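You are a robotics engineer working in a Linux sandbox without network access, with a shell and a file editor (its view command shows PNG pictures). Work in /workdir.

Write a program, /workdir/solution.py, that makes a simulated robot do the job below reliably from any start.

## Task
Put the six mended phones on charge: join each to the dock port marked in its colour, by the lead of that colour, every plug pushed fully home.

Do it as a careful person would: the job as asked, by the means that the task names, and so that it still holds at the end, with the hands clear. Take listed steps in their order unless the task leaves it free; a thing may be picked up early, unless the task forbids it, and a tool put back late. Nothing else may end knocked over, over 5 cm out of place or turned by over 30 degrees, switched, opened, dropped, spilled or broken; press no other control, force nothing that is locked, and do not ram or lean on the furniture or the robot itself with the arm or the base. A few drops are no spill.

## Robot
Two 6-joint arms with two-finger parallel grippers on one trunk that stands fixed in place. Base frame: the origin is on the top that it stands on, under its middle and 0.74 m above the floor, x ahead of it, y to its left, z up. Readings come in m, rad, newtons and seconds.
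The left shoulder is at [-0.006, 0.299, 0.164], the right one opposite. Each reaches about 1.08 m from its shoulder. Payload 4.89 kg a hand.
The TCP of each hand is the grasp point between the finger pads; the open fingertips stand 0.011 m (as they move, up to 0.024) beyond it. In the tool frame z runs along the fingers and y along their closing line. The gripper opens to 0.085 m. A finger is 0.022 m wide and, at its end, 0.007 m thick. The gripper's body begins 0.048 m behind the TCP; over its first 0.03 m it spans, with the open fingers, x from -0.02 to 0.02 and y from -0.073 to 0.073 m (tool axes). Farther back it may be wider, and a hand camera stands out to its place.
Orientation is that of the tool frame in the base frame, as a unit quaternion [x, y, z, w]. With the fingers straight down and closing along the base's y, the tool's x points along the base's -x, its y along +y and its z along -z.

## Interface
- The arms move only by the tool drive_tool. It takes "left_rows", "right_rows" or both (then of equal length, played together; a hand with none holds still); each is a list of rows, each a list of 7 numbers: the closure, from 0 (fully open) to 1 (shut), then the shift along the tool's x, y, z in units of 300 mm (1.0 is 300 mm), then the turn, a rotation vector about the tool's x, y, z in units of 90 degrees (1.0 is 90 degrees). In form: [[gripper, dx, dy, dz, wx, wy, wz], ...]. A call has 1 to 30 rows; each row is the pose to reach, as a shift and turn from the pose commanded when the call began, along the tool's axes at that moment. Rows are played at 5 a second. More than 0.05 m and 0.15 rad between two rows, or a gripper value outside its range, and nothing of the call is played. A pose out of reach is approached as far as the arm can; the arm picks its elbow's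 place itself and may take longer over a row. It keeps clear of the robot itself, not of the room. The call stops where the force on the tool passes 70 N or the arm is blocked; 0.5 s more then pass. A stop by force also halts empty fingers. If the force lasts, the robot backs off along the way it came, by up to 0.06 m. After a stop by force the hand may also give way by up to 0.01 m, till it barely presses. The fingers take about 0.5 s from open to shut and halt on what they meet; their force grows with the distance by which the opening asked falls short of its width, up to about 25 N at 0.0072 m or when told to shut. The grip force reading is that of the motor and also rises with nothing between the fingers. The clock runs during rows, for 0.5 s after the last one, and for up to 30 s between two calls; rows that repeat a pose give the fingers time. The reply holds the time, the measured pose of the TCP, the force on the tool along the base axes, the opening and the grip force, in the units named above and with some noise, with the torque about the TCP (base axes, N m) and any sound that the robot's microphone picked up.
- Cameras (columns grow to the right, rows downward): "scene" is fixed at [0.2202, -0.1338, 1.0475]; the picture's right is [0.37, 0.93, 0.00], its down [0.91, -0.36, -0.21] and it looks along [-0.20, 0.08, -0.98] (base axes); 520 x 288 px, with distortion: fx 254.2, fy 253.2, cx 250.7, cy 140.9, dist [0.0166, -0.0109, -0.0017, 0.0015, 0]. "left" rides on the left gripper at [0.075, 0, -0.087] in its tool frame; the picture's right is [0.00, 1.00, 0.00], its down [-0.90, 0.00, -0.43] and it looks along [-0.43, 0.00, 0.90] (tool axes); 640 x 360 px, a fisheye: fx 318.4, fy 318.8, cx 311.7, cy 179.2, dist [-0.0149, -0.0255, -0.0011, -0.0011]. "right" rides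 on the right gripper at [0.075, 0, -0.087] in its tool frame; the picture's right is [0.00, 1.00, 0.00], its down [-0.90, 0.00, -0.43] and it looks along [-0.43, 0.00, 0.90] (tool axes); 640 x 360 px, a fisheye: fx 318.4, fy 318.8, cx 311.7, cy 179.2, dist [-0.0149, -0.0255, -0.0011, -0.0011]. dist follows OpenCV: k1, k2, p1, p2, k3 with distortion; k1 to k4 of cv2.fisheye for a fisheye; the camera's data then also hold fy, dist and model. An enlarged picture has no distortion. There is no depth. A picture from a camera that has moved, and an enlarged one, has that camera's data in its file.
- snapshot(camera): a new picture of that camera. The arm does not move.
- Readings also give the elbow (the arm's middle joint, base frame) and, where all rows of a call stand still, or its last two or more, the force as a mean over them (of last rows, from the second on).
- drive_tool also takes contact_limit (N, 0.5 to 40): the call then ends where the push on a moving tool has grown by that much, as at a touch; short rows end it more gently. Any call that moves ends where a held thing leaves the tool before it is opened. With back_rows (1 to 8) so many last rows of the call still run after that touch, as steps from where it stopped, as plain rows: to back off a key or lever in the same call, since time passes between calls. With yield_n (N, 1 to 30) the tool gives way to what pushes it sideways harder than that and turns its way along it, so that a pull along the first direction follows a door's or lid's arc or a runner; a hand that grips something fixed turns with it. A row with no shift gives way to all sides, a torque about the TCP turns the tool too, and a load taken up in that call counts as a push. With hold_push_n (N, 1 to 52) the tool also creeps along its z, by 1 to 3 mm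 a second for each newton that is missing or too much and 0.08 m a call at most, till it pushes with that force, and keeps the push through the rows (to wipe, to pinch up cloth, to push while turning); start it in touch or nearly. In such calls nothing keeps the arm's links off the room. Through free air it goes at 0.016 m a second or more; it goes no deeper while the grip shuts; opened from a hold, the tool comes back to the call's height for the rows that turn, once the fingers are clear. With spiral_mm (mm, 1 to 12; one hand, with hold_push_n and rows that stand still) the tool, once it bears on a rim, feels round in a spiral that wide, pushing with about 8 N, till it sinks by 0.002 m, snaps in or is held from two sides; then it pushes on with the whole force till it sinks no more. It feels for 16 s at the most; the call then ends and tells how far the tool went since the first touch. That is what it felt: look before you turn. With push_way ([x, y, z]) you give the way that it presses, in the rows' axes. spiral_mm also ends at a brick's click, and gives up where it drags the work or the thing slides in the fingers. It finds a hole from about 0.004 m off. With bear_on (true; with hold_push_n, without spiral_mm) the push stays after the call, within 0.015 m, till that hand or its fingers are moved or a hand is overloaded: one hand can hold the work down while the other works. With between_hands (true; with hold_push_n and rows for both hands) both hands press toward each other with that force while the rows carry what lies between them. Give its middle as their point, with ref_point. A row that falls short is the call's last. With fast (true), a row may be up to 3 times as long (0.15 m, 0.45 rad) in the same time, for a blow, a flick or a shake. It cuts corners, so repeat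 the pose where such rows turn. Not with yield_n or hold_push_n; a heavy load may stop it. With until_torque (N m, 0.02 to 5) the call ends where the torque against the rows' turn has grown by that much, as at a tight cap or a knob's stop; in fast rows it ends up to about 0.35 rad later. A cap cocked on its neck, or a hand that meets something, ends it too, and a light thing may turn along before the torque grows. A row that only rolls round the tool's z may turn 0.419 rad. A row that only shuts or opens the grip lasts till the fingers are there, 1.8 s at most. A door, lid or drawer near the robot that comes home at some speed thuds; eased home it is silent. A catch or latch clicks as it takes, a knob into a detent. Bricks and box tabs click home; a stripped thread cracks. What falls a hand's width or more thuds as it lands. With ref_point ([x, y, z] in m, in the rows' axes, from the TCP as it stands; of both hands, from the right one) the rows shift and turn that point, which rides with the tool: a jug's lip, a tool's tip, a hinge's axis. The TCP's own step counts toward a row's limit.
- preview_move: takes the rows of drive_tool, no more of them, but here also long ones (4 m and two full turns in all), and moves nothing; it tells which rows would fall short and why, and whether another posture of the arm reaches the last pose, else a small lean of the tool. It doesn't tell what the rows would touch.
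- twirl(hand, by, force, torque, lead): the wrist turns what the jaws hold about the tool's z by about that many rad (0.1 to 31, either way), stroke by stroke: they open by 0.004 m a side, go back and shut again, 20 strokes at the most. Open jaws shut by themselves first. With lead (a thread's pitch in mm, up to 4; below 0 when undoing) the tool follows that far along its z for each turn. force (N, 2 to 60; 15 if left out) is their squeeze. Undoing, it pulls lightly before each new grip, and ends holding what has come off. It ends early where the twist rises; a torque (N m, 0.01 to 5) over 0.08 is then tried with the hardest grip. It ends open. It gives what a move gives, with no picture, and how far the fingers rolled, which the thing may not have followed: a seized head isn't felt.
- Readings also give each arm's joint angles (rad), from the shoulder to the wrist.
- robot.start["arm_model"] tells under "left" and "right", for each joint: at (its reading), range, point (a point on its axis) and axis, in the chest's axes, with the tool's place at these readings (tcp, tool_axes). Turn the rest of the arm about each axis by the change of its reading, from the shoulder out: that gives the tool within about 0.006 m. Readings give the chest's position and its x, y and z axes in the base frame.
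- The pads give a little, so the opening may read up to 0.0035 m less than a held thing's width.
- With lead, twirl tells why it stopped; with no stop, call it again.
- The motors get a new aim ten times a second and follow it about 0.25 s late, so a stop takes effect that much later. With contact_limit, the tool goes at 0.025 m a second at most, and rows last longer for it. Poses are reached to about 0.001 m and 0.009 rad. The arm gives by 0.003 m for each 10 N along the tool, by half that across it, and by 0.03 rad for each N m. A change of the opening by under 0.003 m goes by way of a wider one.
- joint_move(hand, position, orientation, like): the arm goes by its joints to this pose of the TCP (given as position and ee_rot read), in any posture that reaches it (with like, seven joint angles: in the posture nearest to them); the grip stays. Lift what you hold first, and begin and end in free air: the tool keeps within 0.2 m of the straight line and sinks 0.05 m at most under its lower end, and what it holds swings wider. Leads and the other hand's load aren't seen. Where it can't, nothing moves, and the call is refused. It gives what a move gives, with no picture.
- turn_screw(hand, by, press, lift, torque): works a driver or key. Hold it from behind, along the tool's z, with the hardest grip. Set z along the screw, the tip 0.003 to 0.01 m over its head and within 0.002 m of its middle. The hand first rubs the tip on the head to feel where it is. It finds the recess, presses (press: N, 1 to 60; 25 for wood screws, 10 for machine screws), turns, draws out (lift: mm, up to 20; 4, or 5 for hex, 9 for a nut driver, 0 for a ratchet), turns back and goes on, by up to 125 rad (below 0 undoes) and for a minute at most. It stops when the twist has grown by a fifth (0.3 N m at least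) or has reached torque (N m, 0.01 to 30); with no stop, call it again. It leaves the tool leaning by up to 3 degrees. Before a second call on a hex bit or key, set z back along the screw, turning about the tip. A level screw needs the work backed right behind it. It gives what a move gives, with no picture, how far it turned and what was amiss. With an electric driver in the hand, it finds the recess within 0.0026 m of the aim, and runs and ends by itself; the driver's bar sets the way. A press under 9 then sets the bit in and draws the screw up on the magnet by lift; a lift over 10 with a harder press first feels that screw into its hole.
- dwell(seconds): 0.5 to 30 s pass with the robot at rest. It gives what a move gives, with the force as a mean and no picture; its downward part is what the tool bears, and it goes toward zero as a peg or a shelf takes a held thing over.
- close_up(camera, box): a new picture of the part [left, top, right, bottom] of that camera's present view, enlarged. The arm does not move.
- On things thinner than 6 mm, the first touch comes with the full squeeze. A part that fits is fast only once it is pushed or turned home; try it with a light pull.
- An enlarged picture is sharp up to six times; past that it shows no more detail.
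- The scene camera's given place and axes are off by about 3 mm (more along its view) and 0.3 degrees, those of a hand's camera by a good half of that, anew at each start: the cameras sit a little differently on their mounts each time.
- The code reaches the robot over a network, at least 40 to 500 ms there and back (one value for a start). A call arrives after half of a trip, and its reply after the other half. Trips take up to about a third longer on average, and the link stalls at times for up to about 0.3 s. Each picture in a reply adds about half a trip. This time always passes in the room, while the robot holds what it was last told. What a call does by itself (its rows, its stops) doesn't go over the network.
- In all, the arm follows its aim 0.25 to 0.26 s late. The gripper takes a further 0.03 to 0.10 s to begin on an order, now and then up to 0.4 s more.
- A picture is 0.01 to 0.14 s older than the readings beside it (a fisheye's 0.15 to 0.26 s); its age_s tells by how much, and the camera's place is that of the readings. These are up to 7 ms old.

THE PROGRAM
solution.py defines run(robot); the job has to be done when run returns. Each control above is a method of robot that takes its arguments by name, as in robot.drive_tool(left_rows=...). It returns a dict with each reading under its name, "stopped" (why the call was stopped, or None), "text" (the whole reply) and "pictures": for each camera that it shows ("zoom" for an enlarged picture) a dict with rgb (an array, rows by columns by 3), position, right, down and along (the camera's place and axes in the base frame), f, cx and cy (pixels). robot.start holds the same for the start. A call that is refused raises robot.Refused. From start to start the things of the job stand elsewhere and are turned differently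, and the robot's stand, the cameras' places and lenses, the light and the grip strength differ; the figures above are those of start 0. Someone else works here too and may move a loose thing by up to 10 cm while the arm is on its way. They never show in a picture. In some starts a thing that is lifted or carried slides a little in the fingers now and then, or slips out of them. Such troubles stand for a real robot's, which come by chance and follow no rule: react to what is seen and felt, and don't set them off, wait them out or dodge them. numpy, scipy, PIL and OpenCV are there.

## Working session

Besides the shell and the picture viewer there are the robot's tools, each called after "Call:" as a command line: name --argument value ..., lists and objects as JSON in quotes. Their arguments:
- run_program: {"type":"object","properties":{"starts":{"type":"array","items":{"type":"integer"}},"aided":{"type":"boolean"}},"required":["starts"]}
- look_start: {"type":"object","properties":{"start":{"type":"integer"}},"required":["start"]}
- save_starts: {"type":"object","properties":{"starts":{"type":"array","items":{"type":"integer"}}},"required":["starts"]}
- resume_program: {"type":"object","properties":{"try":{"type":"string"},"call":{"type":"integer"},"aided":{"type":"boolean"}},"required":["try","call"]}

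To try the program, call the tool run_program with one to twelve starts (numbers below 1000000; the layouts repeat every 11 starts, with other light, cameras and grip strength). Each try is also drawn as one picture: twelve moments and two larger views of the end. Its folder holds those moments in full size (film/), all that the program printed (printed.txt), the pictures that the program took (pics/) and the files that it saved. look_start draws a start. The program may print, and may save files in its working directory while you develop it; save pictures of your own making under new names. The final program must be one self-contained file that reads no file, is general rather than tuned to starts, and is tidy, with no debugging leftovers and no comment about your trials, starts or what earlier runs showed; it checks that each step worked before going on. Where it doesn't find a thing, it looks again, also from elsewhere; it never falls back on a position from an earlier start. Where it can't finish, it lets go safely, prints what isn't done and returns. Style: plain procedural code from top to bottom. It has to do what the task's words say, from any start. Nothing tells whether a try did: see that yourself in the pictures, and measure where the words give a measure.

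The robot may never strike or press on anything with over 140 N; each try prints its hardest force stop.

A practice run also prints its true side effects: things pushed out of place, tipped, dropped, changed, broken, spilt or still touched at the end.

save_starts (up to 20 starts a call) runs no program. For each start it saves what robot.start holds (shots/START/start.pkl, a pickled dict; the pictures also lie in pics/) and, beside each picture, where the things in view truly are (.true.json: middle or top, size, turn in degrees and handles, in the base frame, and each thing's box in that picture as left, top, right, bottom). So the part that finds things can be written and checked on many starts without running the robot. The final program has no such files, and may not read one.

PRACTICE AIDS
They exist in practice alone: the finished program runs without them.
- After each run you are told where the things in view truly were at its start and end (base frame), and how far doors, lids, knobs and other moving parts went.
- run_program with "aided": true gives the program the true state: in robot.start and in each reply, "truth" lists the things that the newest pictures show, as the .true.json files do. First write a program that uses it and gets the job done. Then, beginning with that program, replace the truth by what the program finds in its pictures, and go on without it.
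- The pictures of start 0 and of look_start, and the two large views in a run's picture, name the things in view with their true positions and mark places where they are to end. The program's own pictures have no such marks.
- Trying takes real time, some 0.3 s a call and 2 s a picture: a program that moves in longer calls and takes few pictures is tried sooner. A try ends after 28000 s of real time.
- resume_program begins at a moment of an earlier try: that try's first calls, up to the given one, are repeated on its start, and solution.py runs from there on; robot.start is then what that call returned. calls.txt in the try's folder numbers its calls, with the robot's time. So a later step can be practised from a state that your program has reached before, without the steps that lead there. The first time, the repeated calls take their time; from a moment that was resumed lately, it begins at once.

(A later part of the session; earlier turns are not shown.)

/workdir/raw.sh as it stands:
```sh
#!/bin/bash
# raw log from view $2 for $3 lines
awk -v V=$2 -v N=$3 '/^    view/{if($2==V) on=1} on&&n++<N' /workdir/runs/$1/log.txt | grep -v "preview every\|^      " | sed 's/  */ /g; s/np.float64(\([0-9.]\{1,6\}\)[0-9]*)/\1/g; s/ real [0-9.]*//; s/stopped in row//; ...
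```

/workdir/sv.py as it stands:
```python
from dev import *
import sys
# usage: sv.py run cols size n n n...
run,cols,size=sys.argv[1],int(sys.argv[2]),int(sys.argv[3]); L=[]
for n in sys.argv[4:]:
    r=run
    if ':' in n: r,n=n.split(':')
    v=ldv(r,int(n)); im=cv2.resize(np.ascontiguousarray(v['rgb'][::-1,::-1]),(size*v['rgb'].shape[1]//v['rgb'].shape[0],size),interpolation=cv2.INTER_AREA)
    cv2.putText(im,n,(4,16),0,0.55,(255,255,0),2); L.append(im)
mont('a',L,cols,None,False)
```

Call:
run_program --starts '[22,23,24,25,26,27,28,29,30,31,32,33]' --aided true

```text
start 22: the program ran to its end; ended at 1042 s after 598 calls; force stops 0; side effects: none; picture: runs/024_start22/film.png
truly, at the start (base frame, m): red charging lead middle [0.084, 0.049, 0.002]; red small plug middle [0.171, 0.055, 0.004], turned -101.0 degrees; red large plug middle [0.162, 0.01, 0.005], turned -101.0 degrees; yellow charging lead middle [0.062, 0.281, 0.002]; yellow small plug middle [0.15, 0.274, 0.004], turned -109.0 degrees; yellow large plug middle [0.134, 0.231, 0.005], turned -109.0 degrees; green charging lead middle [0.1, -0.173, 0.002]; green small plug middle [0.166, -0.121, 0.004], turned -61.0 degrees; green large plug middle [0.189, -0.161, 0.005], turned -61.0 degrees; blue charging lead middle [0.067, 0.172, 0.002]; blue small plug middle [0.154, 0.18, 0.004], turned -99.0 degrees; blue large plug middle [0.146, 0.135, 0.005], turned -99.0 degrees; white charging lead middle [0.029, -0.268, 0.002]; white small plug middle [0.095, -0.211, 0.004], turned -65.0 degrees; white large plug middle [0.115, -0.253, 0.005], turned -65.0 degrees; purple charging lead middle [0.057, -0.07, 0.002]
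truly, at the end (base frame, m): red charging lead middle [0.13, 0.172, 0.037]; red small plug middle [0.208, 0.236, 0.07], turned -90.0 degrees; red large plug middle [0.208, 0.104, 0.03], turned -90.0 degrees; yellow charging lead middle [0.135, 0.169, 0.029]; yellow small plug middle [0.208, 0.148, 0.069], turned -90.0 degrees; yellow large plug middle [0.208, 0.192, 0.03], turned -90.0 degrees; green charging lead middle [0.129, 0.052, 0.033]; green small plug middle [0.208, 0.06, 0.07], turned -90.0 degrees; green large plug middle [0.208, 0.016, 0.03], turned -90.0 degrees; blue charging lead middle [0.134, -0.092, 0.028]; blue small plug middle [0.208, -0.028, 0.069], turned -90.0 degrees; blue large plug middle [0.208, -0.16, 0.031], turned -90.0 degrees; white charging lead middle [0.138, -0.098, 0.032]; white small plug middle [0.208, -0.117, 0.07], turned -90.0 degrees; white large plug middle [0.208, -0.072, 0.031], turned -90.0 degrees; purple charging lead middle [0.128, -0.22, 0.03]
All six phones are on charge.

start 23: the program ran to its end; ended at 1244 s after 734 calls; force stops 0; side effects: none; picture: runs/024_start23/film.png
truly, at the start (base frame, m): red charging lead middle [0.017, 0.072, 0.002]; red small plug middle [0.102, 0.053, 0.004], turned -118.0 degrees; red large plug middle [0.081, 0.012, 0.005], turned -118.0 degrees; yellow charging lead middle [0.019, 0.234, 0.002]; yellow small plug middle [0.093, 0.281, 0.004], turned -73.0 degrees; yellow large plug middle [0.107, 0.237, 0.005], turned -73.0 degrees; green charging lead middle [0.109, -0.141, 0.002]; green small plug middle [0.194, -0.122, 0.004], turned -92.0 degrees; green large plug middle [0.193, -0.168, 0.005], turned -92.0 degrees; blue charging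 lead middle [0.113, 0.184, 0.002]; blue small plug middle [0.169, 0.251, 0.004], turned -55.0 degrees; blue large plug middle [0.196, 0.214, 0.005], turned -55.0 degrees; white charging lead middle [0.008, -0.215, 0.002]; white small plug middle [0.093, -0.195, 0.004], turned -92.0 degrees; white large plug middle [0.092, -0.241, 0.005], turned -92.0 degrees; purple charging lead middle [0.116, -0.002, 0.002]
truly, at the end (base frame, m): red charging lead middle [0.133, 0.174, 0.027]; red small plug middle [0.208, 0.236, 0.069], turned -90.0 degrees; red large plug middle [0.208, 0.105, 0.029], turned -91.0 degrees; yellow charging lead middle [0.138, 0.169, 0.029]; yellow small plug middle [0.208, 0.147, 0.07], turned -90.0 degrees; yellow large plug middle [0.208, 0.192, 0.03], turned -90.0 degrees; green charging lead middle [0.128, 0.043, 0.031]; green small plug middle [0.208, 0.06, 0.07], turned -90.0 degrees; green large plug middle [0.208, 0.016, 0.03], turned -89.0 degrees; blue charging lead middle [0.134, -0.093, 0.029]; blue small plug middle [0.208, -0.027, 0.069], turned -90.0 degrees; blue large plug middle [0.209, -0.16, 0.03], turned -90.0 degrees; white charging lead middle [0.139, -0.094, 0.029]; white small plug middle [0.208, -0.117, 0.069], turned -90.0 degrees; white large plug middle [0.208, -0.071, 0.03], turned -93.0 degrees; purple charging lead middle [0.141, -0.258, 0.031]
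All six phones are on charge.

start 24: the program ran to its end; ended at 1161 s after 630 calls; force stops 0; side effects: none; picture: runs/024_start24/film.png
truly, at the start (base frame, m): red charging lead middle [0.013, 0.066, 0.003]; red small plug middle [0.098, 0.089, 0.004], turned -91.0 degrees; red large plug middle [0.099, 0.042, 0.005], turned -91.0 degrees; yellow charging lead middle [-0.005, 0.19, 0.002]; yellow small plug middle [0.049, 0.259, 0.004], turned -53.0 degrees; yellow large plug middle [0.077, 0.222, 0.005], turned -53.0 degrees; green charging lead middle [0.088, -0.184, 0.002]; green small plug middle [0.158, -0.135, 0.004], turned -66.0 degrees; green large plug middle [0.177, -0.177, 0.005], turned -66.0 degrees; blue charging lead middle [0.104, 0.099, 0.002]; blue small plug middle [0.19, 0.083, 0.004], turned -115.0 degrees; blue large plug middle [0.171, 0.041, 0.005], turned -115.0 degrees; white charging lead middle [0.002, -0.27, 0.002]; white small plug middle [0.075, -0.223, 0.004], turned -72.0 degrees; white large plug middle [0.09, -0.267, 0.005], turned -72.0 degrees; purple charging lead middle [0.103, -0.065, 0.002]
truly, at the end (base frame, m): red charging lead middle [0.133, 0.174, 0.03]; red small plug middle [0.208, 0.236, 0.07], turned -90.0 degrees; red large plug middle [0.208, 0.105, 0.03], turned -91.0 degrees; yellow charging lead middle [0.139, 0.173, 0.029]; yellow small plug middle [0.208, 0.148, 0.07], turned -90.0 degrees; yellow large plug middle [0.208, 0.192, 0.03], turned -90.0 degrees; green charging lead middle [0.129, 0.051, 0.032]; green small plug middle [0.208, 0.06, 0.07], turned -90.0 degrees; green large plug middle [0.209, 0.016, 0.03], turned -90.0 degrees; blue charging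 lead middle [0.135, -0.09, 0.028]; blue small plug middle [0.208, -0.028, 0.07], turned -90.0 degrees; blue large plug middle [0.208, -0.16, 0.03], turned -90.0 degrees; white charging lead middle [0.135, -0.102, 0.032]; white small plug middle [0.208, -0.116, 0.07], turned -90.0 degrees; white large plug middle [0.208, -0.072, 0.029], turned -90.0 degrees; purple charging lead middle [0.129, -0.219, 0.029]
All six phones are on charge.

start 25: the program ran to its end; ended at 975 s after 615 calls; force stops 0; side effects: none; picture: runs/024_start25/film.png
truly, at the start (base frame, m): red charging lead middle [0.071, 0.064, 0.002]; red small plug middle [0.158, 0.055, 0.004], turned -108.0 degrees; red large plug middle [0.144, 0.014, 0.005], turned -111.0 degrees; yellow charging lead middle [0.081, 0.241, 0.002]; yellow small plug middle [0.147, 0.298, 0.004], turned -65.0 degrees; yellow large plug middle [0.167, 0.257, 0.005], turned -65.0 degrees; green charging lead middle [0.041, -0.153, 0.002]; green small plug middle [0.127, -0.136, 0.004], turned -94.0 degrees; green large plug middle [0.124, -0.182, 0.005], turned -94.0 degrees; blue charging lead middle [0.079, 0.148, 0.002]; blue small plug middle [0.159, 0.195, 0.004], turned -70.0 degrees; blue large plug middle [0.161, 0.147, 0.005], turned -69.0 degrees; white charging lead middle [0.108, -0.268, 0.002]; white small plug middle [0.183, -0.223, 0.004], turned -74.0 degrees; white large plug middle [0.196, -0.267, 0.005], turned -74.0 degrees; purple charging lead middle [0.024, -0.067, 0.002]
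truly, at the end (base frame, m): red charging lead middle [0.131, 0.172, 0.037]; red small plug middle [0.208, 0.236, 0.07], turned -90.0 degrees; red large plug middle [0.208, 0.104, 0.03], turned -90.0 degrees; yellow charging lead middle [0.135, 0.17, 0.029]; yellow small plug middle [0.208, 0.148, 0.069], turned -90.0 degrees; yellow large plug middle [0.208, 0.192, 0.03], turned -90.0 degrees; green charging lead middle [0.128, 0.043, 0.031]; green small plug middle [0.208, 0.06, 0.069], turned -90.0 degrees; green large plug middle [0.209, 0.016, 0.03], turned -90.0 degrees; blue charging lead middle [0.134, -0.09, 0.027]; blue small plug middle [0.208, -0.028, 0.069], turned -90.0 degrees; blue large plug middle [0.208, -0.16, 0.029], turned -90.0 degrees; white charging lead middle [0.139, -0.092, 0.029]; white small plug middle [0.208, -0.116, 0.07], turned -90.0 degrees; white large plug middle [0.208, -0.072, 0.031], turned -90.0 degrees; purple charging lead middle [0.128, -0.219, 0.03]
All six phones are on charge.

start 26: the program ran to its end; ended at 1122 s after 597 calls; force stops 0; side effects: none; picture: runs/024_start26/film.png
truly, at the start (base frame, m): red charging lead middle [0.111, 0.072, 0.002]; red small plug middle [0.199, 0.064, 0.004], turned -110.0 degrees; red large plug middle [0.183, 0.021, 0.005], turned -110.0 degrees; yellow charging lead middle [0.106, 0.255, 0.002]; yellow small plug middle [0.174, 0.311, 0.004], turned -66.0 degrees; yellow large plug middle [0.193, 0.269, 0.005], turned -66.0 degrees; green charging lead middle [0.063, -0.117, 0.003]; green small plug middle [0.148, -0.136, 0.004], turned -118.0 degrees; green large plug middle [0.127, -0.177, 0.005], turned -118.0 degrees; blue charging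 lead middle [0.06, 0.149, 0.002]; blue small plug middle [0.126, 0.205, 0.004], turned -65.0 degrees; blue large plug middle [0.146, 0.163, 0.005], turned -65.0 degrees; white charging lead middle [0.115, -0.285, 0.002]; white small plug middle [0.197, -0.257, 0.004], turned -86.0 degrees; white large plug middle [0.2, -0.303, 0.005], turned -86.0 degrees; purple charging lead middle [0.064, -0.064, 0.003]
truly, at the end (base frame, m): red charging lead middle [0.133, 0.171, 0.029]; red small plug middle [0.208, 0.236, 0.069], turned -90.0 degrees; red large plug middle [0.208, 0.104, 0.03], turned -90.0 degrees; yellow charging lead middle [0.138, 0.168, 0.031]; yellow small plug middle [0.208, 0.148, 0.07], turned -90.0 degrees; yellow large plug middle [0.208, 0.192, 0.03], turned -90.0 degrees; green charging lead middle [0.129, 0.043, 0.03]; green small plug middle [0.208, 0.06, 0.07], turned -90.0 degrees; green large plug middle [0.209, 0.016, 0.03], turned -90.0 degrees; blue charging lead middle [0.134, -0.094, 0.03]; blue small plug middle [0.208, -0.028, 0.07], turned -90.0 degrees; blue large plug middle [0.208, -0.16, 0.031], turned -90.0 degrees; white charging lead middle [0.139, -0.097, 0.03]; white small plug middle [0.208, -0.116, 0.07], turned -90.0 degrees; white large plug middle [0.208, -0.072, 0.031], turned -90.0 degrees; purple charging lead middle [0.128, -0.22, 0.031]
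All six phones are on charge.

start 27: the program ran to its end; ended at 1057 s after 615 calls; force stops 0; side effects: none; picture: runs/024_start27/film.png
truly, at the start (base frame, m): red charging lead middle [0.104, 0.004, 0.002]; red small plug middle [0.171, 0.06, 0.004], turned -65.0 degrees; red large plug middle [0.191, 0.018, 0.005], turned -65.0 degrees; yellow charging lead middle [-0.009, 0.278, 0.002]; yellow small plug middle [0.078, 0.263, 0.004], turned -115.0 degrees; yellow large plug middle [0.059, 0.221, 0.005], turned -115.0 degrees; green charging lead middle [-0.018, -0.126, 0.002]; green small plug middle [0.065, -0.1, 0.004], turned -88.0 degrees; green large plug middle [0.067, -0.146, 0.005], turned -88.0 degrees; blue charging lead middle [-0.013, 0.15, 0.002]; blue small plug middle [0.075, 0.145, 0.004], turned -108.0 degrees; blue large plug middle [0.06, 0.101, 0.005], turned -108.0 degrees; white charging lead middle [0.029, -0.266, 0.002]; white small plug middle [0.09, -0.203, 0.004], turned -59.0 degrees; white large plug middle [0.113, -0.243, 0.005], turned -59.0 degrees; purple charging lead middle [0.113, -0.079, 0.002]
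truly, at the end (base frame, m): red charging lead middle [0.132, 0.173, 0.032]; red small plug middle [0.208, 0.237, 0.07], turned -90.0 degrees; red large plug middle [0.208, 0.104, 0.03], turned -90.0 degrees; yellow charging lead middle [0.137, 0.173, 0.031]; yellow small plug middle [0.208, 0.148, 0.069], turned -90.0 degrees; yellow large plug middle [0.208, 0.192, 0.03], turned -90.0 degrees; green charging lead middle [0.128, 0.041, 0.03]; green small plug middle [0.208, 0.061, 0.07], turned -90.0 degrees; green large plug middle [0.209, 0.016, 0.03], turned -90.0 degrees; blue charging lead middle [0.132, -0.092, 0.034]; blue small plug middle [0.208, -0.028, 0.07], turned -90.0 degrees; blue large plug middle [0.208, -0.16, 0.029], turned -90.0 degrees; white charging lead middle [0.136, -0.094, 0.029]; white small plug middle [0.208, -0.116, 0.069], turned -90.0 degrees; white large plug middle [0.208, -0.072, 0.031], turned -90.0 degrees; purple charging lead middle [0.129, -0.219, 0.029]
All six phones are on charge.

start 28: the program ran to its end; ended at 1911 s after 973 calls; force stops 0; side effects: none; picture: runs/024_start28/film.png
truly, at the start (base frame, m): red charging lead middle [0.05, 0.071, 0.003]; red small plug middle [0.137, 0.064, 0.004], turned -111.0 degrees; red large plug middle [0.121, 0.021, 0.005], turned -109.0 degrees; yellow charging lead middle [0.032, 0.235, 0.003]; yellow small plug middle [0.119, 0.26, 0.004], turned -89.0 degrees; yellow large plug middle [0.115, 0.202, 0.005], turned -95.0 degrees; green charging lead middle [0.075, -0.101, 0.002]; green small plug middle [0.159, -0.127, 0.004], turned -123.0 degrees; green large plug middle [0.134, -0.166, 0.005], turned -122.0 degrees; blue charging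 lead middle [0.104, 0.194, 0.002]; blue small plug middle [0.181, 0.229, 0.004], turned -85.0 degrees; blue large plug middle [0.194, 0.182, 0.005], turned -83.0 degrees; white charging lead middle [0.06, -0.272, 0.002]; white small plug middle [0.137, -0.229, 0.004], turned -76.0 degrees; white large plug middle [0.148, -0.274, 0.005], turned -76.0 degrees; purple charging lead middle [0.111, 0.011, 0.002]
truly, at the end (base frame, m): red charging lead middle [0.106, 0.136, 0.008]; red small plug middle [0.143, 0.235, 0.004], turned -42.0 degrees; red large plug middle [0.208, 0.104, 0.03], turned -90.0 degrees; yellow charging lead middle [0.136, 0.167, 0.028]; yellow small plug middle [0.208, 0.149, 0.069], turned -90.0 degrees; yellow large plug middle [0.208, 0.192, 0.03], turned -90.0 degrees; green charging lead middle [0.108, 0.074, 0.029]; green small plug middle [0.207, 0.057, 0.071], turned -100.0 degrees; green large plug middle [0.119, 0.021, 0.007], turned 114.0 degrees; blue charging lead middle [0.104, -0.135, 0.008]; blue small plug middle [0.138, -0.039, 0.004], turned -41.0 degrees; blue large plug middle [0.209, -0.16, 0.03], turned -90.0 degrees; white charging lead middle [0.137, -0.094, 0.029]; white small plug middle [0.208, -0.115, 0.069], turned -90.0 degrees; white large plug middle [0.207, -0.07, 0.03], turned -99.0 degrees; purple charging lead middle [0.128, -0.219, 0.027]
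Not pushed home: red small plug, green large plug, green small plug, blue small plug

start 29: the program ran to its end; ended at 1354 s after 716 calls; force stops 0; side effects: none; picture: runs/024_start29/film.png
truly, at the start (base frame, m): red charging lead middle [0.104, 0.017, 0.002]; red small plug middle [0.185, 0.052, 0.004], turned -82.0 degrees; red large plug middle [0.192, 0.007, 0.005], turned -82.0 degrees; yellow charging lead middle [0.071, 0.283, 0.002]; yellow small plug middle [0.159, 0.285, 0.004], turned -103.0 degrees; yellow large plug middle [0.148, 0.241, 0.005], turned -103.0 degrees; green charging lead middle [-0.023, -0.086, 0.002]; green small plug middle [0.059, -0.054, 0.004], turned -84.0 degrees; green large plug middle [0.064, -0.1, 0.005], turned -84.0 degrees; blue charging lead middle [0.08, 0.178, 0.002]; blue small plug middle [0.166, 0.166, 0.004], turned -113.0 degrees; blue large plug middle [0.148, 0.123, 0.005], turned -113.0 degrees; white charging lead middle [0.054, -0.249, 0.002]; white small plug middle [0.137, -0.276, 0.004], turned -123.0 degrees; white large plug middle [0.112, -0.314, 0.005], turned -123.0 degrees; purple charging lead middle [0.117, -0.129, 0.002]
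truly, at the end (base frame, m): red charging lead middle [0.132, 0.172, 0.031]; red small plug middle [0.208, 0.235, 0.07], turned -89.0 degrees; red large plug middle [0.208, 0.104, 0.03], turned -90.0 degrees; yellow charging lead middle [0.137, 0.172, 0.03]; yellow small plug middle [0.208, 0.148, 0.069], turned -90.0 degrees; yellow large plug middle [0.208, 0.192, 0.03], turned -90.0 degrees; green charging lead middle [0.128, 0.04, 0.031]; green small plug middle [0.208, 0.06, 0.07], turned -90.0 degrees; green large plug middle [0.209, 0.016, 0.03], turned -90.0 degrees; blue charging lead middle [0.134, -0.094, 0.03]; blue small plug middle [0.208, -0.027, 0.069], turned -90.0 degrees; blue large plug middle [0.208, -0.16, 0.031], turned -90.0 degrees; white charging lead middle [0.14, -0.1, 0.03]; white small plug middle [0.207, -0.117, 0.07], turned -90.0 degrees; white large plug middle [0.209, -0.072, 0.03], turned -90.0 degrees; purple charging lead middle [0.134, -0.22, 0.031]
All six phones are on charge.

start 30: the program ran to its end; ended at 1218 s after 620 calls; force stops 0; side effects: none; picture: runs/024_start30/film.png
truly, at the start (base frame, m): red charging lead middle [0.07, 0.057, 0.002]; red small plug middle [0.158, 0.06, 0.004], turned -103.0 degrees; red large plug middle [0.148, 0.015, 0.005], turned -103.0 degrees; yellow charging lead middle [0.013, 0.267, 0.002]; yellow small plug middle [0.096, 0.297, 0.004], turned -85.0 degrees; yellow large plug middle [0.1, 0.251, 0.005], turned -85.0 degrees; green charging lead middle [-0.011, -0.073, 0.003]; green small plug middle [0.076, -0.056, 0.004], turned -92.0 degrees; green large plug middle [0.07, -0.1, 0.005], turned -92.0 degrees; blue charging lead middle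 [0.026, 0.164, 0.002]; blue small plug middle [0.112, 0.18, 0.004], turned -95.0 degrees; blue large plug middle [0.108, 0.134, 0.005], turned -95.0 degrees; white charging lead middle [0.121, -0.241, 0.002]; white small plug middle [0.2, -0.278, 0.004], turned -130.0 degrees; white large plug middle [0.171, -0.313, 0.005], turned -130.0 degrees; purple charging lead middle [0.072, -0.06, 0.002]
truly, at the end (base frame, m): red charging lead middle [0.131, 0.173, 0.036]; red small plug middle [0.208, 0.236, 0.07], turned -90.0 degrees; red large plug middle [0.208, 0.104, 0.03], turned -90.0 degrees; yellow charging lead middle [0.135, 0.171, 0.029]; yellow small plug middle [0.208, 0.148, 0.069], turned -90.0 degrees; yellow large plug middle [0.208, 0.192, 0.03], turned -90.0 degrees; green charging lead middle [0.128, 0.043, 0.031]; green small plug middle [0.208, 0.06, 0.07], turned -90.0 degrees; green large plug middle [0.208, 0.016, 0.03], turned -90.0 degrees; blue charging lead middle [0.131, -0.093, 0.036]; blue small plug middle [0.208, -0.028, 0.07], turned -90.0 degrees; blue large plug middle [0.208, -0.16, 0.029], turned -91.0 degrees; white charging lead middle [0.136, -0.099, 0.028]; white small plug middle [0.208, -0.116, 0.069], turned -90.0 degrees; white large plug middle [0.208, -0.072, 0.029], turned -90.0 degrees; purple charging lead middle [0.129, -0.219, 0.029]
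All six phones are on charge.

start 31: the program ran to its end; ended at 1311 s after 676 calls; force stops 0; side effects: none; picture: runs/024_start31/film.png
truly, at the start (base frame, m): red charging lead middle [0.024, 0.067, 0.002]; red small plug middle [0.112, 0.073, 0.004], turned -101.0 degrees; red large plug middle [0.103, 0.028, 0.005], turned -101.0 degrees; yellow charging lead middle [0.016, 0.239, 0.003]; yellow small plug middle [0.103, 0.267, 0.004], turned -86.0 degrees; yellow large plug middle [0.098, 0.211, 0.005], turned -92.0 degrees; green charging lead middle [0.084, -0.161, 0.002]; green small plug middle [0.17, -0.145, 0.004], turned -95.0 degrees; green large plug middle [0.166, -0.191, 0.005], turned -96.0 degrees; blue charging lead middle [0.105, 0.208, 0.002]; blue small plug middle [0.192, 0.201, 0.004], turned -110.0 degrees; blue large plug middle [0.177, 0.157, 0.005], turned -109.0 degrees; white charging lead middle [0.022, -0.216, 0.002]; white small plug middle [0.107, -0.235, 0.004], turned -118.0 degrees; white large plug middle [0.086, -0.276, 0.005], turned -118.0 degrees; purple charging lead middle [0.116, -0.088, 0.002]
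truly, at the end (base frame, m): red charging lead middle [0.102, 0.137, 0.003]; red small plug middle [0.137, 0.229, 0.004], turned -43.0 degrees; red large plug middle [0.203, 0.109, 0.021], turned -101.0 degrees; yellow charging lead middle [0.135, 0.168, 0.029]; yellow small plug middle [0.208, 0.149, 0.069], turned -90.0 degrees; yellow large plug middle [0.208, 0.192, 0.03], turned -90.0 degrees; green charging lead middle [0.115, 0.024, 0.01]; green small plug middle [0.174, 0.091, 0.004], turned -61.0 degrees; green large plug middle [0.208, 0.016, 0.031], turned -90.0 degrees; blue charging lead middle [0.103, -0.138, 0.008]; blue small plug middle [0.132, -0.04, 0.004], turned -39.0 degrees; blue large plug middle [0.209, -0.16, 0.03], turned -90.0 degrees; white charging lead middle [0.136, -0.101, 0.029]; white small plug middle [0.208, -0.116, 0.069], turned -90.0 degrees; white large plug middle [0.208, -0.072, 0.029], turned -90.0 degrees; purple charging lead middle [0.113, -0.235, 0.009]
Not pushed home: red large plug, red small plug, green small plug, blue small plug, purple small plug

start 32: the program ran to its end; ended at 978 s after 601 calls; force stops 0; side effects: none; picture: runs/024_start32/film.png
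truly, at the start (base frame, m): red charging lead middle [0.099, 0.058, 0.002]; red small plug middle [0.183, 0.084, 0.004], turned -88.0 degrees; red large plug middle [0.185, 0.038, 0.005], turned -88.0 degrees; yellow charging lead middle [-0.033, 0.185, 0.002]; yellow small plug middle [0.054, 0.198, 0.004], turned -96.0 degrees; yellow large plug middle [0.049, 0.152, 0.005], turned -96.0 degrees; green charging lead middle [0.03, -0.164, 0.003]; green small plug middle [0.115, -0.139, 0.004], turned -89.0 degrees; green large plug middle [0.113, -0.187, 0.005], turned -88.0 degrees; blue charging lead middle [0.108, 0.17, 0.003]; blue small plug middle [0.156, 0.238, 0.004], turned -53.0 degrees; blue large plug middle [0.184, 0.201, 0.005], turned -53.0 degrees; white charging lead middle [0.097, -0.276, 0.002]; white small plug middle [0.177, -0.241, 0.004], turned -81.0 degrees; white large plug middle [0.184, -0.287, 0.005], turned -81.0 degrees; purple charging lead middle [0.116, -0.187, 0.002]
truly, at the end (base frame, m): red charging lead middle [0.133, 0.17, 0.03]; red small plug middle [0.208, 0.235, 0.07], turned -90.0 degrees; red large plug middle [0.208, 0.104, 0.03], turned -90.0 degrees; yellow charging lead middle [0.138, 0.167, 0.031]; yellow small plug middle [0.208, 0.148, 0.069], turned -90.0 degrees; yellow large plug middle [0.208, 0.192, 0.03], turned -90.0 degrees; green charging lead middle [0.128, 0.043, 0.032]; green small plug middle [0.208, 0.06, 0.07], turned -90.0 degrees; green large plug middle [0.209, 0.016, 0.03], turned -90.0 degrees; blue charging lead middle [0.133, -0.094, 0.039]; blue small plug middle [0.208, -0.028, 0.07], turned -90.0 degrees; blue large plug middle [0.208, -0.16, 0.031], turned -90.0 degrees;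 white charging lead middle [0.137, -0.103, 0.029]; white small plug middle [0.208, -0.117, 0.069], turned -90.0 degrees; white large plug middle [0.209, -0.072, 0.03], turned -90.0 degrees; purple charging lead middle [0.128, -0.22, 0.032]
All six phones are on charge.

start 33: the program ran to its end; ended at 1077 s after 595 calls; force stops 0; side effects: none; picture: runs/024_start33/film.png
truly, at the start (base frame, m): red charging lead middle [0.084, 0.049, 0.002]; red small plug middle [0.171, 0.055, 0.004], turned -101.0 degrees; red large plug middle [0.162, 0.01, 0.005], turned -101.0 degrees; yellow charging lead middle [0.062, 0.281, 0.002]; yellow small plug middle [0.15, 0.274, 0.004], turned -109.0 degrees; yellow large plug middle [0.134, 0.231, 0.005], turned -109.0 degrees; green charging lead middle [0.1, -0.173, 0.002]; green small plug middle [0.166, -0.121, 0.004], turned -61.0 degrees; green large plug middle [0.189, -0.161, 0.005], turned -61.0 degrees; blue charging lead middle [0.067, 0.172, 0.002]; blue small plug middle [0.154, 0.18, 0.004], turned -99.0 degrees; blue large plug middle [0.146, 0.135, 0.005], turned -99.0 degrees; white charging lead middle [0.029, -0.268, 0.002]; white small plug middle [0.095, -0.211, 0.004], turned -65.0 degrees; white large plug middle [0.115, -0.253, 0.005], turned -65.0 degrees; purple charging lead middle [0.057, -0.07, 0.002]
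truly, at the end (base frame, m): red charging lead middle [0.13, 0.171, 0.034]; red small plug middle [0.207, 0.235, 0.069], turned -88.0 degrees; red large plug middle [0.208, 0.104, 0.03], turned -90.0 degrees; yellow charging lead middle [0.135, 0.169, 0.029]; yellow small plug middle [0.208, 0.148, 0.069], turned -90.0 degrees; yellow large plug middle [0.208, 0.192, 0.03], turned -90.0 degrees; green charging lead middle [0.129, 0.053, 0.031]; green small plug middle [0.208, 0.061, 0.069], turned -90.0 degrees; green large plug middle [0.208, 0.016, 0.03], turned -90.0 degrees; blue charging lead middle [0.134, -0.093, 0.028]; blue small plug middle [0.208, -0.028, 0.069], turned -90.0 degrees; blue large plug middle [0.209, -0.16, 0.03], turned -90.0 degrees; white charging lead middle [0.137, -0.099, 0.031]; white small plug middle [0.208, -0.116, 0.069], turned -90.0 degrees; white large plug middle [0.209, -0.072, 0.03], turned -90.0 degrees; purple charging lead middle [0.128, -0.219, 0.03]
All six phones are on charge.
```

```bash
cd /workdir && python fl.py 024 | cut -c1-290; grep -H "scenario" runs/024*/log.txt | sed 's/.*start//; s/.log.txt.*scenario//' | tr '\n' ';'
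```

```text
024_start22 Lwl> Rbl> Ryl Ryl Rrl Rgl Lpl Lwl Rbl Rwl Rws Rgs Rys Lps Lbs Rrs t 1031.2 | All six phones are on charge.
  v0  note: scenario 1
  v30  note: lay anew yellow small None
  D v30 | right yellow large port | short 0.0 | v30 ['heard: pop'] | v31 tilt 90 | touch [2.7 0.4 0.2] | p 11 - [4.7 0.2 0.6] | p 8 snap [7.8 0.3 0.5] | p 18 snap [9.5 0.2 0.8]
  v69  note: lay anew white small None
  D v69 | right white large port | short 0.8 | v69 ['heard: pop'] | v70 tilt 89 | touch [3.1 -0.1 -0.6] | p 11 - [4.8 0.3 -0.3] | p 8 - [5.2 0.6 -0.1] | p 18 snap [9.6 0.3 0. ]
024_start23 Lwl> Lpl Rbl> Ryl Rrl Rgl Lwl! Lwl Rbl Rgs! Rws Rys Lps Rwl! Lps Lgs Lbs Rrs Rrs! t 1232.8 | All six phones are on charge.
  v0  note: scenario 4
  D v9 | left white large aside | v10 (92,-241,-2° s0.96 c0.0) | short 0.5 | stopped in row 17 (left hand): the held thing left the tool; the commanded pose is now the
  F v51 | left white large port | v54 (344,377,14° s0.98 c0.030) | short 6.3
  F v71 | right green small port | v74 (184,70,8° s0.87 c0.0) | short 0.0 | v75 tilt 90 | touch [1.2 -0.4 0.2] | p 11 - [1.5 -0.3 0.2] | p 8 - [1.6 -0.2 0.8] | p 18 - [2. -0.2 0.5]
  D v92 | left purple small port | v95 (181,-198,-5° s0.85 c0.0) | short 0.7 | v96 tilt None | touch [0.3 -0.2 -0. ] | p 11 - [1.1 -0.2 -0.1] | p 8 - [6.2 1.7 -2. ] | p 18 - [6.7 1.8 -1.9] | p 25 - [6.6 1.6 -1.7]
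  v100  note: seat purple small None
  F v103 | right white large port | short -0.2 | p 18 - [-7. 134.6 -32.9] | p 25 - [-6.7 134.7 -32.7]
  F v137 | right red small port | short 0.1 | p 18 - [6.2 -2.6 -0.4] | p 25 - [6.5 -2.8 -0.3]
024_start24 Lpl> Rbl> Rrl> Ryl Ryl Rrl Lgl Lwl Lpl Rbl Rwl Rws Rgs Rys Lps Lbs Rrs t 1149.4 | All six phones are on charge.
  v0  note: scenario 1
  v34  note: lay anew yellow small None
  D v34 | right yellow large port | short 0.3 | v34 ['heard: pop'] | v35 tilt 89 | touch [2.3 0.4 -0.3] | p 11 - [5.5 -0.1 0.4] | p 18 snap [10.2 -0.3 0. ]
  v73  note: lay anew white small None
  D v73 | right white large port | short 0.3 | v73 ['heard: pop'] | v74 tilt 95 | touch [2.9 0.5 -0.1] | p 11 - [5. 0.7 0.2] | p 18 snap [9.8 0.7 0.3]
024_start25 Lwl> Rbl> Ryl Rrl Lgl Lpl Lwl Rbl Rrl Rws Lpl Lgs Lps Lys Lbs Rrs Rbl! t 965.4 | All six phones are on charge.
  v0  note: scenario 3
  v65  note: lay anew red small None
  D v65 | right red large port | short 0.2 | v65 ['heard: pop'] | v66 tilt 90 | touch [-0.2 0.4 -0.2] | p 11 - [4.6 -0.8 -0.2] | p 18 snap [9.3 -0.7 -0.2]
  v76  note: lay anew purple small None
  D v76 | left purple large port | short -0.1 | v76 ['heard: pop'] | v77 tilt None | touch [-0.5 -0.1 -0.3] | p 11 - [4.5 0.3 -0.1] | p 18 snap [9.3 0.1 0. ]
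  F v115 | right blue large port | no reach 0
024_start26 Lwl> Rbl> Ryl Rrl Lgl Lpl Lwl Lwl Rbl Ryl Rys Rgs Rws Lps Lbs Rrs t 1109.5 | All six phones are on charge.
  v0  note: scenario 0
  v58  note: lay anew white small None
  D v58 | left white large port | short 0.7 | v58 ['heard: pop'] | v59 tilt 88 | touch [2.4 0.4 0.5] | p 11 - [5.1 0.3 0.6] | p 18 snap [9.4 0.3 0.8]
  v69  note: lay anew yellow small None
  D v69 | right yellow large port | short 0.5 | v69 ['heard: pop'] | v70 tilt 90 | touch [2.6 0.4 -0.1] | p 11 - [5.9 -0.1 -0.1] | p 18 snap [9.2 -0.1 0.2]
024_start27 Lwl> Lpl Rbl> Ryl Rrl Rgl Lwl Rbl Rrl Rgs Lpl Lps Lws Lys Lbs Rrs Rbl! t 1045.5 | All six phones are on charge.
  v0  note: scenario 3
  v65  note: lay anew red small None
  D v65 | right red large port | short 0.1 | v65 ['heard: pop'] | v66 tilt 90 | touch [0.6 -0.3 0.1] | p 11 - [3.6 -0.7 0.3] | p 18 snap [8.9 -0.7 0.5]
  v76  note: lay anew purple small None
  D v76 | left purple large port | short -0.0 | v76 ['heard: pop'] | v77 tilt None | touch [2.1 0.6 -0.1] | p 11 - [5. 0. -0.2] | p 18 snap [8.9 0.2 0. ]
  F v115 | right blue large port | no reach 0
024_start28 Lpl> Rbl> Ryl Rrl Lgl! Rgl Lwl Lpl Rbl Rys Rws Rgs Lps Lwl! Rgl! Rgl! Lgl! Lgl! Lgs! Rgs! Rgl! Lgl! Lgs! Lgl Lgl Lgl! Rgl Rgl! t 1840.2 | Not pushed home: red small plug, green large plug, green small plug, blue small plug
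  v0  note: scenario 4
  F v37 | left green large port | v40 (134,-166,-33° s0.86 c0.0) | short 0.5 | v41 tilt 90 | touch [-0.2 -0.1 -1. ] | p 11 - [0.2 -0. -0.8] | p 8 - [0.1 -1.9 0.9] | p 18 - [0.3 -1.9 0.8]
  D v93 | left purple small port | v96 (183,-190,6° s0.86 c0.0) | short 0.4 | v97 tilt None | touch [-0.2 0.1 0.4] | p 11 - [0.7 -0.2 0.1] | p 8 - [5.9 -0.2 -1. ] | p 18 - [6.4 -0.1 -0.7] | p 25 - [6.6 0. -0.5]
  v101  note: seat green small None
  v105  note: lay anew green small None
  F v105 | left white large port | short 0.2
  F v111 | right green large port | short 8.3
  F v114 | right green large port | short 7.5
  F v117 | left green large port | short 5.8
  F v120 | left green large port | short 0.4 | v120 ['heard: pop'] | v121 tilt 91 | touch [-1.9 -0.7 -0.8] | p 11 - [-0.1 -0.5 -0.6] | p 8 - [-1. 0.1 -0.7] | p 18 - [-0.2 -0.5 -0.5]
  v125  note: lay anew green large None
  F v125 | left green small port | v126 (156,-0,5° s0.6 c0.0) | short -0.0
  F v129 | right green small port | v130 (157,-0,7° s0.59 c0.0) | short 0.0
  F v133 | right green large port
  F v140 | left green large port
  F v147 | left green small port | v148 (157,1,7° s0.59 c0.0) | short 0.4
  D v157 | left green large port | v160 (131,11,103° s0.85 c0.0) | short -0.0 | v161 tilt 82 | touch [-11.2 0.5 -0.1] | p 11 - [-10.7 -0. -0.3] | p 8 - [-7.4 -6.8 1.8] | p 18 - [-6.4 -7.7 1.5] | p 25 - [-0.1 -7.8 1.4]
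  v165  note: seat green large None
  F v168 | left green large port | v171 (176,9,57° s0.79 c0.027) | short -0.5 | v172 tilt 92 | touch [-15.7 0.2 -0.9] | p 11 - [-15.7 -0.2 -1.2] | p 8 - [-14.9 -3.5 -3.3] | p 18 - [-14.2 -3.6 -4.6]
  D v175 | right green large port | v178 (139,13,32° s0.75 c0.0) | short -0.0 | v179 tilt 91 | touch [-14.2 -0.9 -0.6] | p 11 - [-14.7 -0.4 -0. ] | p 8 - [-10.7 -5.3 1. ] | p 18 - [-10.2 -5.2 0.6] | p 25 - [-9.4 -5.8 0.8]
  v183  note: seat green large None
  F v186 | right green large port | v189 (124,-8,13° s0.68 c0.0) | short 0.7 | v190 tilt 90 | touch [-9.3 -0.4 -0.3] | p 11 - [-9. -0. 0.1] | p 8 - [-10.8 3.4 -2.1] | p 18 - [-9.8 2.7 -1.8]
024_start29 Lpl> Rbl> Ryl Ryl Rrl Rgl Lwl! Lwl! Lws Lpl Rwl Rbl Rwl Rws Rys Rgs Lps! Lps Lbs Rrs t 1340.7 | All six phones are on charge.
  v0  note: scenario 1
  v30  note: lay anew yellow small None
  D v30 | right yellow large port | short -0.8 | v30 ['heard: pop'] | v31 tilt 89 | touch [2.6 0.5 0.2] | p 11 - [4.8 0.5 0.1] | p 18 snap [9.6 0.2 0.2]
  F v48 | left white large port | no reach 9
  F v53 | left white large port | no reach 9
  v83  note: lay anew white small None
  D v83 | right white large port | short 1.0 | v83 ['heard: pop'] | v84 tilt 90 | touch [-0.4 0.8 0.2] | p 11 - [4.5 0.9 0.4] | p 18 snap [9.4 0.9 0.6]
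  F v108 | left purple small port | v111 (168,-209,3° s0.86 c0.0) | short 0.8 | v112 tilt None | touch [1.2 -0.2 -1.8] | p 11 - [1.7 -0.5 -2.2] | p 8 - [1.5 -0.1 -1.3] | p 18 - [1.8 -0.4 -1.5]
024_start30 Lpl> Rbl> Ryl Rrl Rgl Lwl Lpl Rbl Rrl Rws Lpl Lys Lps Lgs Lbs Rrs Rbl! t 1203.8 | All six phones are on charge.
  v0  note: scenario 3
  v65  note: lay anew red small None
  D v65 | right red large port | short -0.2 | v65 ['heard: pop'] | v66 tilt 92 | touch [1.8 -0.3 -0.4] | p 11 - [4.4 -0.7 0.1] | p 18 snap [8.8 -0.6 0.1]
  v76  note: lay anew purple small None
  D v76 | left purple large port | short 0.1 | v76 ['heard: pop'] | v77 tilt None | touch [0.5 -0.5 0.2] | p 11 - [4.4 -0.1 0.1] | p 18 snap [9.2 0.1 0.3]
  F v115 | right blue large port | no reach 0
024_start31 Lpl> Rbl> Ryl Rrl Lgl! Rgl Lwl Lpl Rbl Rws Rys Rgs! Lgs! Lrl! Rrl! Rrl! Lrl! Lrl! t 1291.4 | Not pushed home: red large plug, red small plug, green small plug, blue small plug, purple small plug
  v0  note: scenario 4
  F v37 | left green large port | v40 (166,-191,-6° s0.87 c0.0) | short -0.3 | v41 tilt 90 | touch [0.5 -0.3 0. ] | p 11 - [0.8 0. 0.1] | p 8 - [0.8 -0.1 0. ] | p 18 - [1.1 0. 0.2]
  F v86 | right green small port | v89 (187,76,10° s0.88 c0.0) | short -0.2 | v90 tilt 90 | touch [2. 0.8 0.4] | p 11 - [2.3 0.9 0.4] | p 8 - [2.1 0.7 0.6] | p 18 - [2.7 0.7 -0. ]
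  F v93 | left green small port | v96 (176,91,29° s0.87 c0.077) | short 4.4 | v96 ['heard: pop']
  v100  note: seat red large 0.0031899999999999997
  F v103 | left red large port | short -0.1
  v107  note: seat red large 0.003515
  F v110 | right red large port | short 1.8
  v114  note: seat red large 0.0054150000000000005
  F v117 | right red large port | short -0.3
  v121  note: seat red large 0.00537
  F v124 | left red large port | short 0.2
  v128  note: seat red large 0.0035
  F v131 | left red large port | short -0.2
024_start32 Lwl> Rbl> Ryl Rrl Lgl Lpl Lwl Lwl Rbl Ryl Rws Rgs Rys Lps Lbs Rrs t 968.6 | All six phones are on charge.
  v0  note: scenario 0
  v58  note: lay anew white small None
  D v58 | left white large port | short 2.1 | v58 ['heard: pop'] | v59 tilt 91 | touch [-0.3 0.1 -0.2] | p 11 - [4.4 -0.4 -0.2] | p 18 snap [9.4 -0.1 0.1]
  v69  note: lay anew yellow small None
  D v69 | right yellow large port | short -0.1 | v69 ['heard: pop'] | v70 tilt 91 | touch [1.5 -0.1 -0.3] | p 11 - [4.3 -0.6 -0.2] | p 18 snap [9.2 -0.4 0.1]
024_start33 Lwl> Rbl> Ryl Ryl Rrl Rgl Lpl Lwl Rbl Rwl Rws Rgs Rys Lps Lbs Rrs t 1065.0 | All six phones are on charge.
  v0  note: scenario 1
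  v30  note: lay anew yellow small None
  D v30 | right yellow large port | short 0.8 | v30 ['heard: pop'] | v31 tilt 91 | touch [-0.7 0.2 0. ] | p 11 - [4.5 -0.1 0.1] | p 18 snap [9.2 -0.1 0.2]
  v69  note: lay anew white small None
  D v69 | right white large port | short -0.4 | v69 ['heard: pop'] | v70 tilt 89 | touch [0.1 0.3 0. ] | p 11 - [4.7 0.4 0.2] | p 18 snap [9.7 0.5 0.3]
22 1;23 4;24 1;25 3;26 0;27 3;28 4;29 1;30 3;31 4;32 0;33 1;
```

```bash
cd /workdir && python fl.py 024_start28 all | sed -n 1,18p | cut -c1-260; ./raw.sh 024_start28 101 60 200 | grep -v "^ lead\|^ view\|^blocked" | head -50; python sv.py 024_start28 4 330 90 97 99 101 102 105 109 111 024_start31:90 024_start31:92 024_start31:96 024_start31:100
```

```text
024_start28 Lpl> Rbl> Ryl Rrl Lgl! Rgl Lwl Lpl Rbl Rys Rws Rgs Lps Lwl! Rgl! Rgl! Lgl! Lgl! Lgs! Rgs! Rgl! Lgl! Lgs! Lgl Lgl Lgl! Rgl Rgl! t 1840.2 | Not pushed home: red small plug, green large plug, green small plug, blue small plug
  v0  note: scenario 4
  D v9 | left purple large aside | v10 (177,-47,-27° s0.84 c0.0) | short -0.0
  D v13 | right blue large aside | v20 (194,181,8° s0.85 c0.0) | short -0.1
  D v23 | right yellow large port | v26 (152,233,45° s0.88 c0.0) | short -0.4 | v27 tilt 91 | touch [-0.2 0.5 0.2] | p 11 - [3.1 1. 1.7] | p 18 snap [8.7 1. 1.8]
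  D v30 | right red large port | v33 (147,3,-0° s0.87 c0.0) | short 1.0 | v34 tilt 90 | touch [-0.1 -0.6 -0.2] | p 11 - [0.2 -0.8 -0.1] | p 8 - [6. 4.8 -0.9] | p 18 snap [9.6 5. -0.4]
  F v37 | left green large port | v40 (134,-166,-33° s0.86 c0.0) | short 0.5 | v41 tilt 90 | touch [-0.2 -0.1 -1. ] | p 11 - [0.2 -0. -0.8] | p 8 - [0.1 -1.9 0.9] | p 18 - [0.3 -1.9 0.8]
  D v44 | right green large port | v47 (156,6,-0° s0.88 c0.0) | short -0.3 | v48 tilt 88 | touch [1.7 -0.1 -0.2] | p 11 - [5.7 0.9 -0. ] | p 18 snap [10.6 0.9 -0.3]
  D v51 | left white large port | v54 (148,-274,14° s0.89 c0.0) | short 0.1 | v55 tilt 90 | touch [0.5 -0.2 -0.3] | p 11 - [1. -0.3 -0.5] | p 8 snap [8.4 -2.1 1.6] | p 18 snap [9.7 -2.1 2. ]
  D v58 | left purple large port | v61 (343,372,5° s0.84 c0.0) | short 1.4 | v62 tilt None | touch [0.6 -0. 0.8] | p 11 - [1.1 0.1 0.5] | p 8 - [5.5 1.3 -3.5] | p 18 snap [9.9 1.1 -3.6]
  D v65 | right blue large port | v68 (346,-419,6° s0.84 c0.0) | short 0.2 | v69 tilt 85 | touch [0.3 0.6 -0.4] | p 11 - [1. 0.8 -0.4] | p 8 - [6.4 3.4 0.4] | p 18 snap [9.4 3.3 0.2]
  D v72 | right yellow small port | v75 (158,129,-76° s0.88 c0.0) | short 0.1 | v76 tilt 90 | touch [1.6 0.4 0.2] | p 11 - [2.1 0.5 -0.2] | p 8 snap [6.5 1.5 -3.3] | p 18 snap [8.4 1.4 -2.7]
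  D v79 | right white small port | v82 (155,-130,-79° s0.96 c0.0) | short -0.0 | v83 tilt 90 | touch [1.6 -0.1 -0.3] | p 11 - [2. 0.1 -0.6] | p 8 snap [6.8 3.5 -2.2] | p 18 snap [9. 3.7 -2. ]
  D v86 | right green small port | v89 (188,72,8° s0.88 c0.0) | short 0.0 | v90 tilt 90 | touch [-0.8 0.1 -0.2] | p 11 - [-0.4 -0. -0.1] | p 8 - [3.1 -10.3 1.6] | p 18 snap [6.5 -10.6 1.9]
  D v93 | left purple small port | v96 (183,-190,6° s0.86 c0.0) | short 0.4 | v97 tilt None | touch [-0.2 0.1 0.4] | p 11 - [0.7 -0.2 0.1] | p 8 - [5.9 -0.2 -1. ] | p 18 - [6.4 -0.1 -0.7] | p 25 - [6.6 0. -0.5]
  v101  note: seat green small None
  v105  note: lay anew green small None
  F v105 | left white large port | short 0.2
 seat green small 11.7 0.14
 note: seat green small None
 seat purple large 0.2 0.67
 seat purple small 0.4 0.75
 seat red large 0.2 0.65
 seat white large 0.4 0.96
 seat white small 0.3 0.93
 seat yellow large 0.3 0.63
 seat yellow small 1.0 0.67
 l [0.2029 0.1909 0.3 ] [ 0. 15. 0.] err [-1. 0.3 0. ] F [1.2, -0.5, -0.5] w 0.0853 t 1078.7 
 l [0.2 0. 0.3] [ 0. 15. 0.] err [ 0.3 -0.9 -1.3] F [0.7, 0.2, 0.0] w 0.0853 t 1081.8 
 l [ 0.2 -0.1955 0.3 ] [ 0. 15. 0.] err [-0.7 -1. -0.5] F [-0.8, -0.1, -0.8] w 0.0853 t 1085.0 
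 l [0.2197 0.0586 0.17 ] [0. 9. 0.] err [-1.8 0.4 -1. ] F [0.5, -0.6, 0.4] w 0.0853 t 1090.0 
 note: lay anew green small None
STEP ('left', 'white', 'large', 'port') lost [] t 1090.0
 l [ 0.1954 -0.0697 0.118 ] [-17. -17. 0.] err [1.2 0.5 1.1] F [-0.2, 0.7, -0.2] w 0.0330 t 1094.4 
 l [ 0.1954 -0.0697 0.0643] [-17. -17. 0.] err [ 0.7 -0.6 0.4] F [0.6, -0.7, 0.5] w 0.0330 t 1097.8 
 l [ 0.1954 -0.0697 0.0513] [-17. -17. 0.] err [0.3 0.2 0.2] F [0.2, -0.7, 0.8] w 0.0330 t 1100.8 
 short 0.2
 l [ 0.1954 -0.0697 0.0513] [-17. -17. 0.] err [-1. 1.9 0.3] F [-3.7, 7.0, 1.1] w 0.0192 t 1102.2 
 l [ 0.1954 -0.0697 0.0513] [-17. -17. 0.] err [-2.6 4. 0.4] F [-0.9, -0.3, -0.3] w 0.0297 t 1104.9 
 l [ 0.1928 -0.0657 0.128 ] [-16. -17. 0.] err [ 2.3 -2.3 0. ] F [0.5, 0.6, -0.8] w 0.0297 t 1107.3 
FAILED ('left', 'white', 'large', 'port')
 l [ 0.2 -0.1955 0.3 ] [ 0. 15. 0.] err [-2.9 -1.7 0.7] F [0.2, 0.2, -0.3] w 0.0851 t 1110.8 
 l [0.2 0. 0.3] [ 0. 15. 0.] err [ 0.2 -0.1 -1.2] F [-0.1, -0.8, 0.6] w 0.0851 t 1113.9 
 l [0.2029 0.1909 0.3 ] [ 0. 15. 0.] err [ 1.9 0.5 -2.4] F [0.3, -0.1, 0.1] w 0.0851 t 1117.0 
 seat blue large -0.1 0.71
 seat green large -0.0 0.74
 seat purple large 0.0 0.67
 seat purple small 0.4 0.75
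 seat red large -0.0 0.64
 seat white large 1.0 0.53
 seat white small 0.2 0.93
 seat yellow large 0.4 0.64
 seat yellow small 0.8 0.68
```

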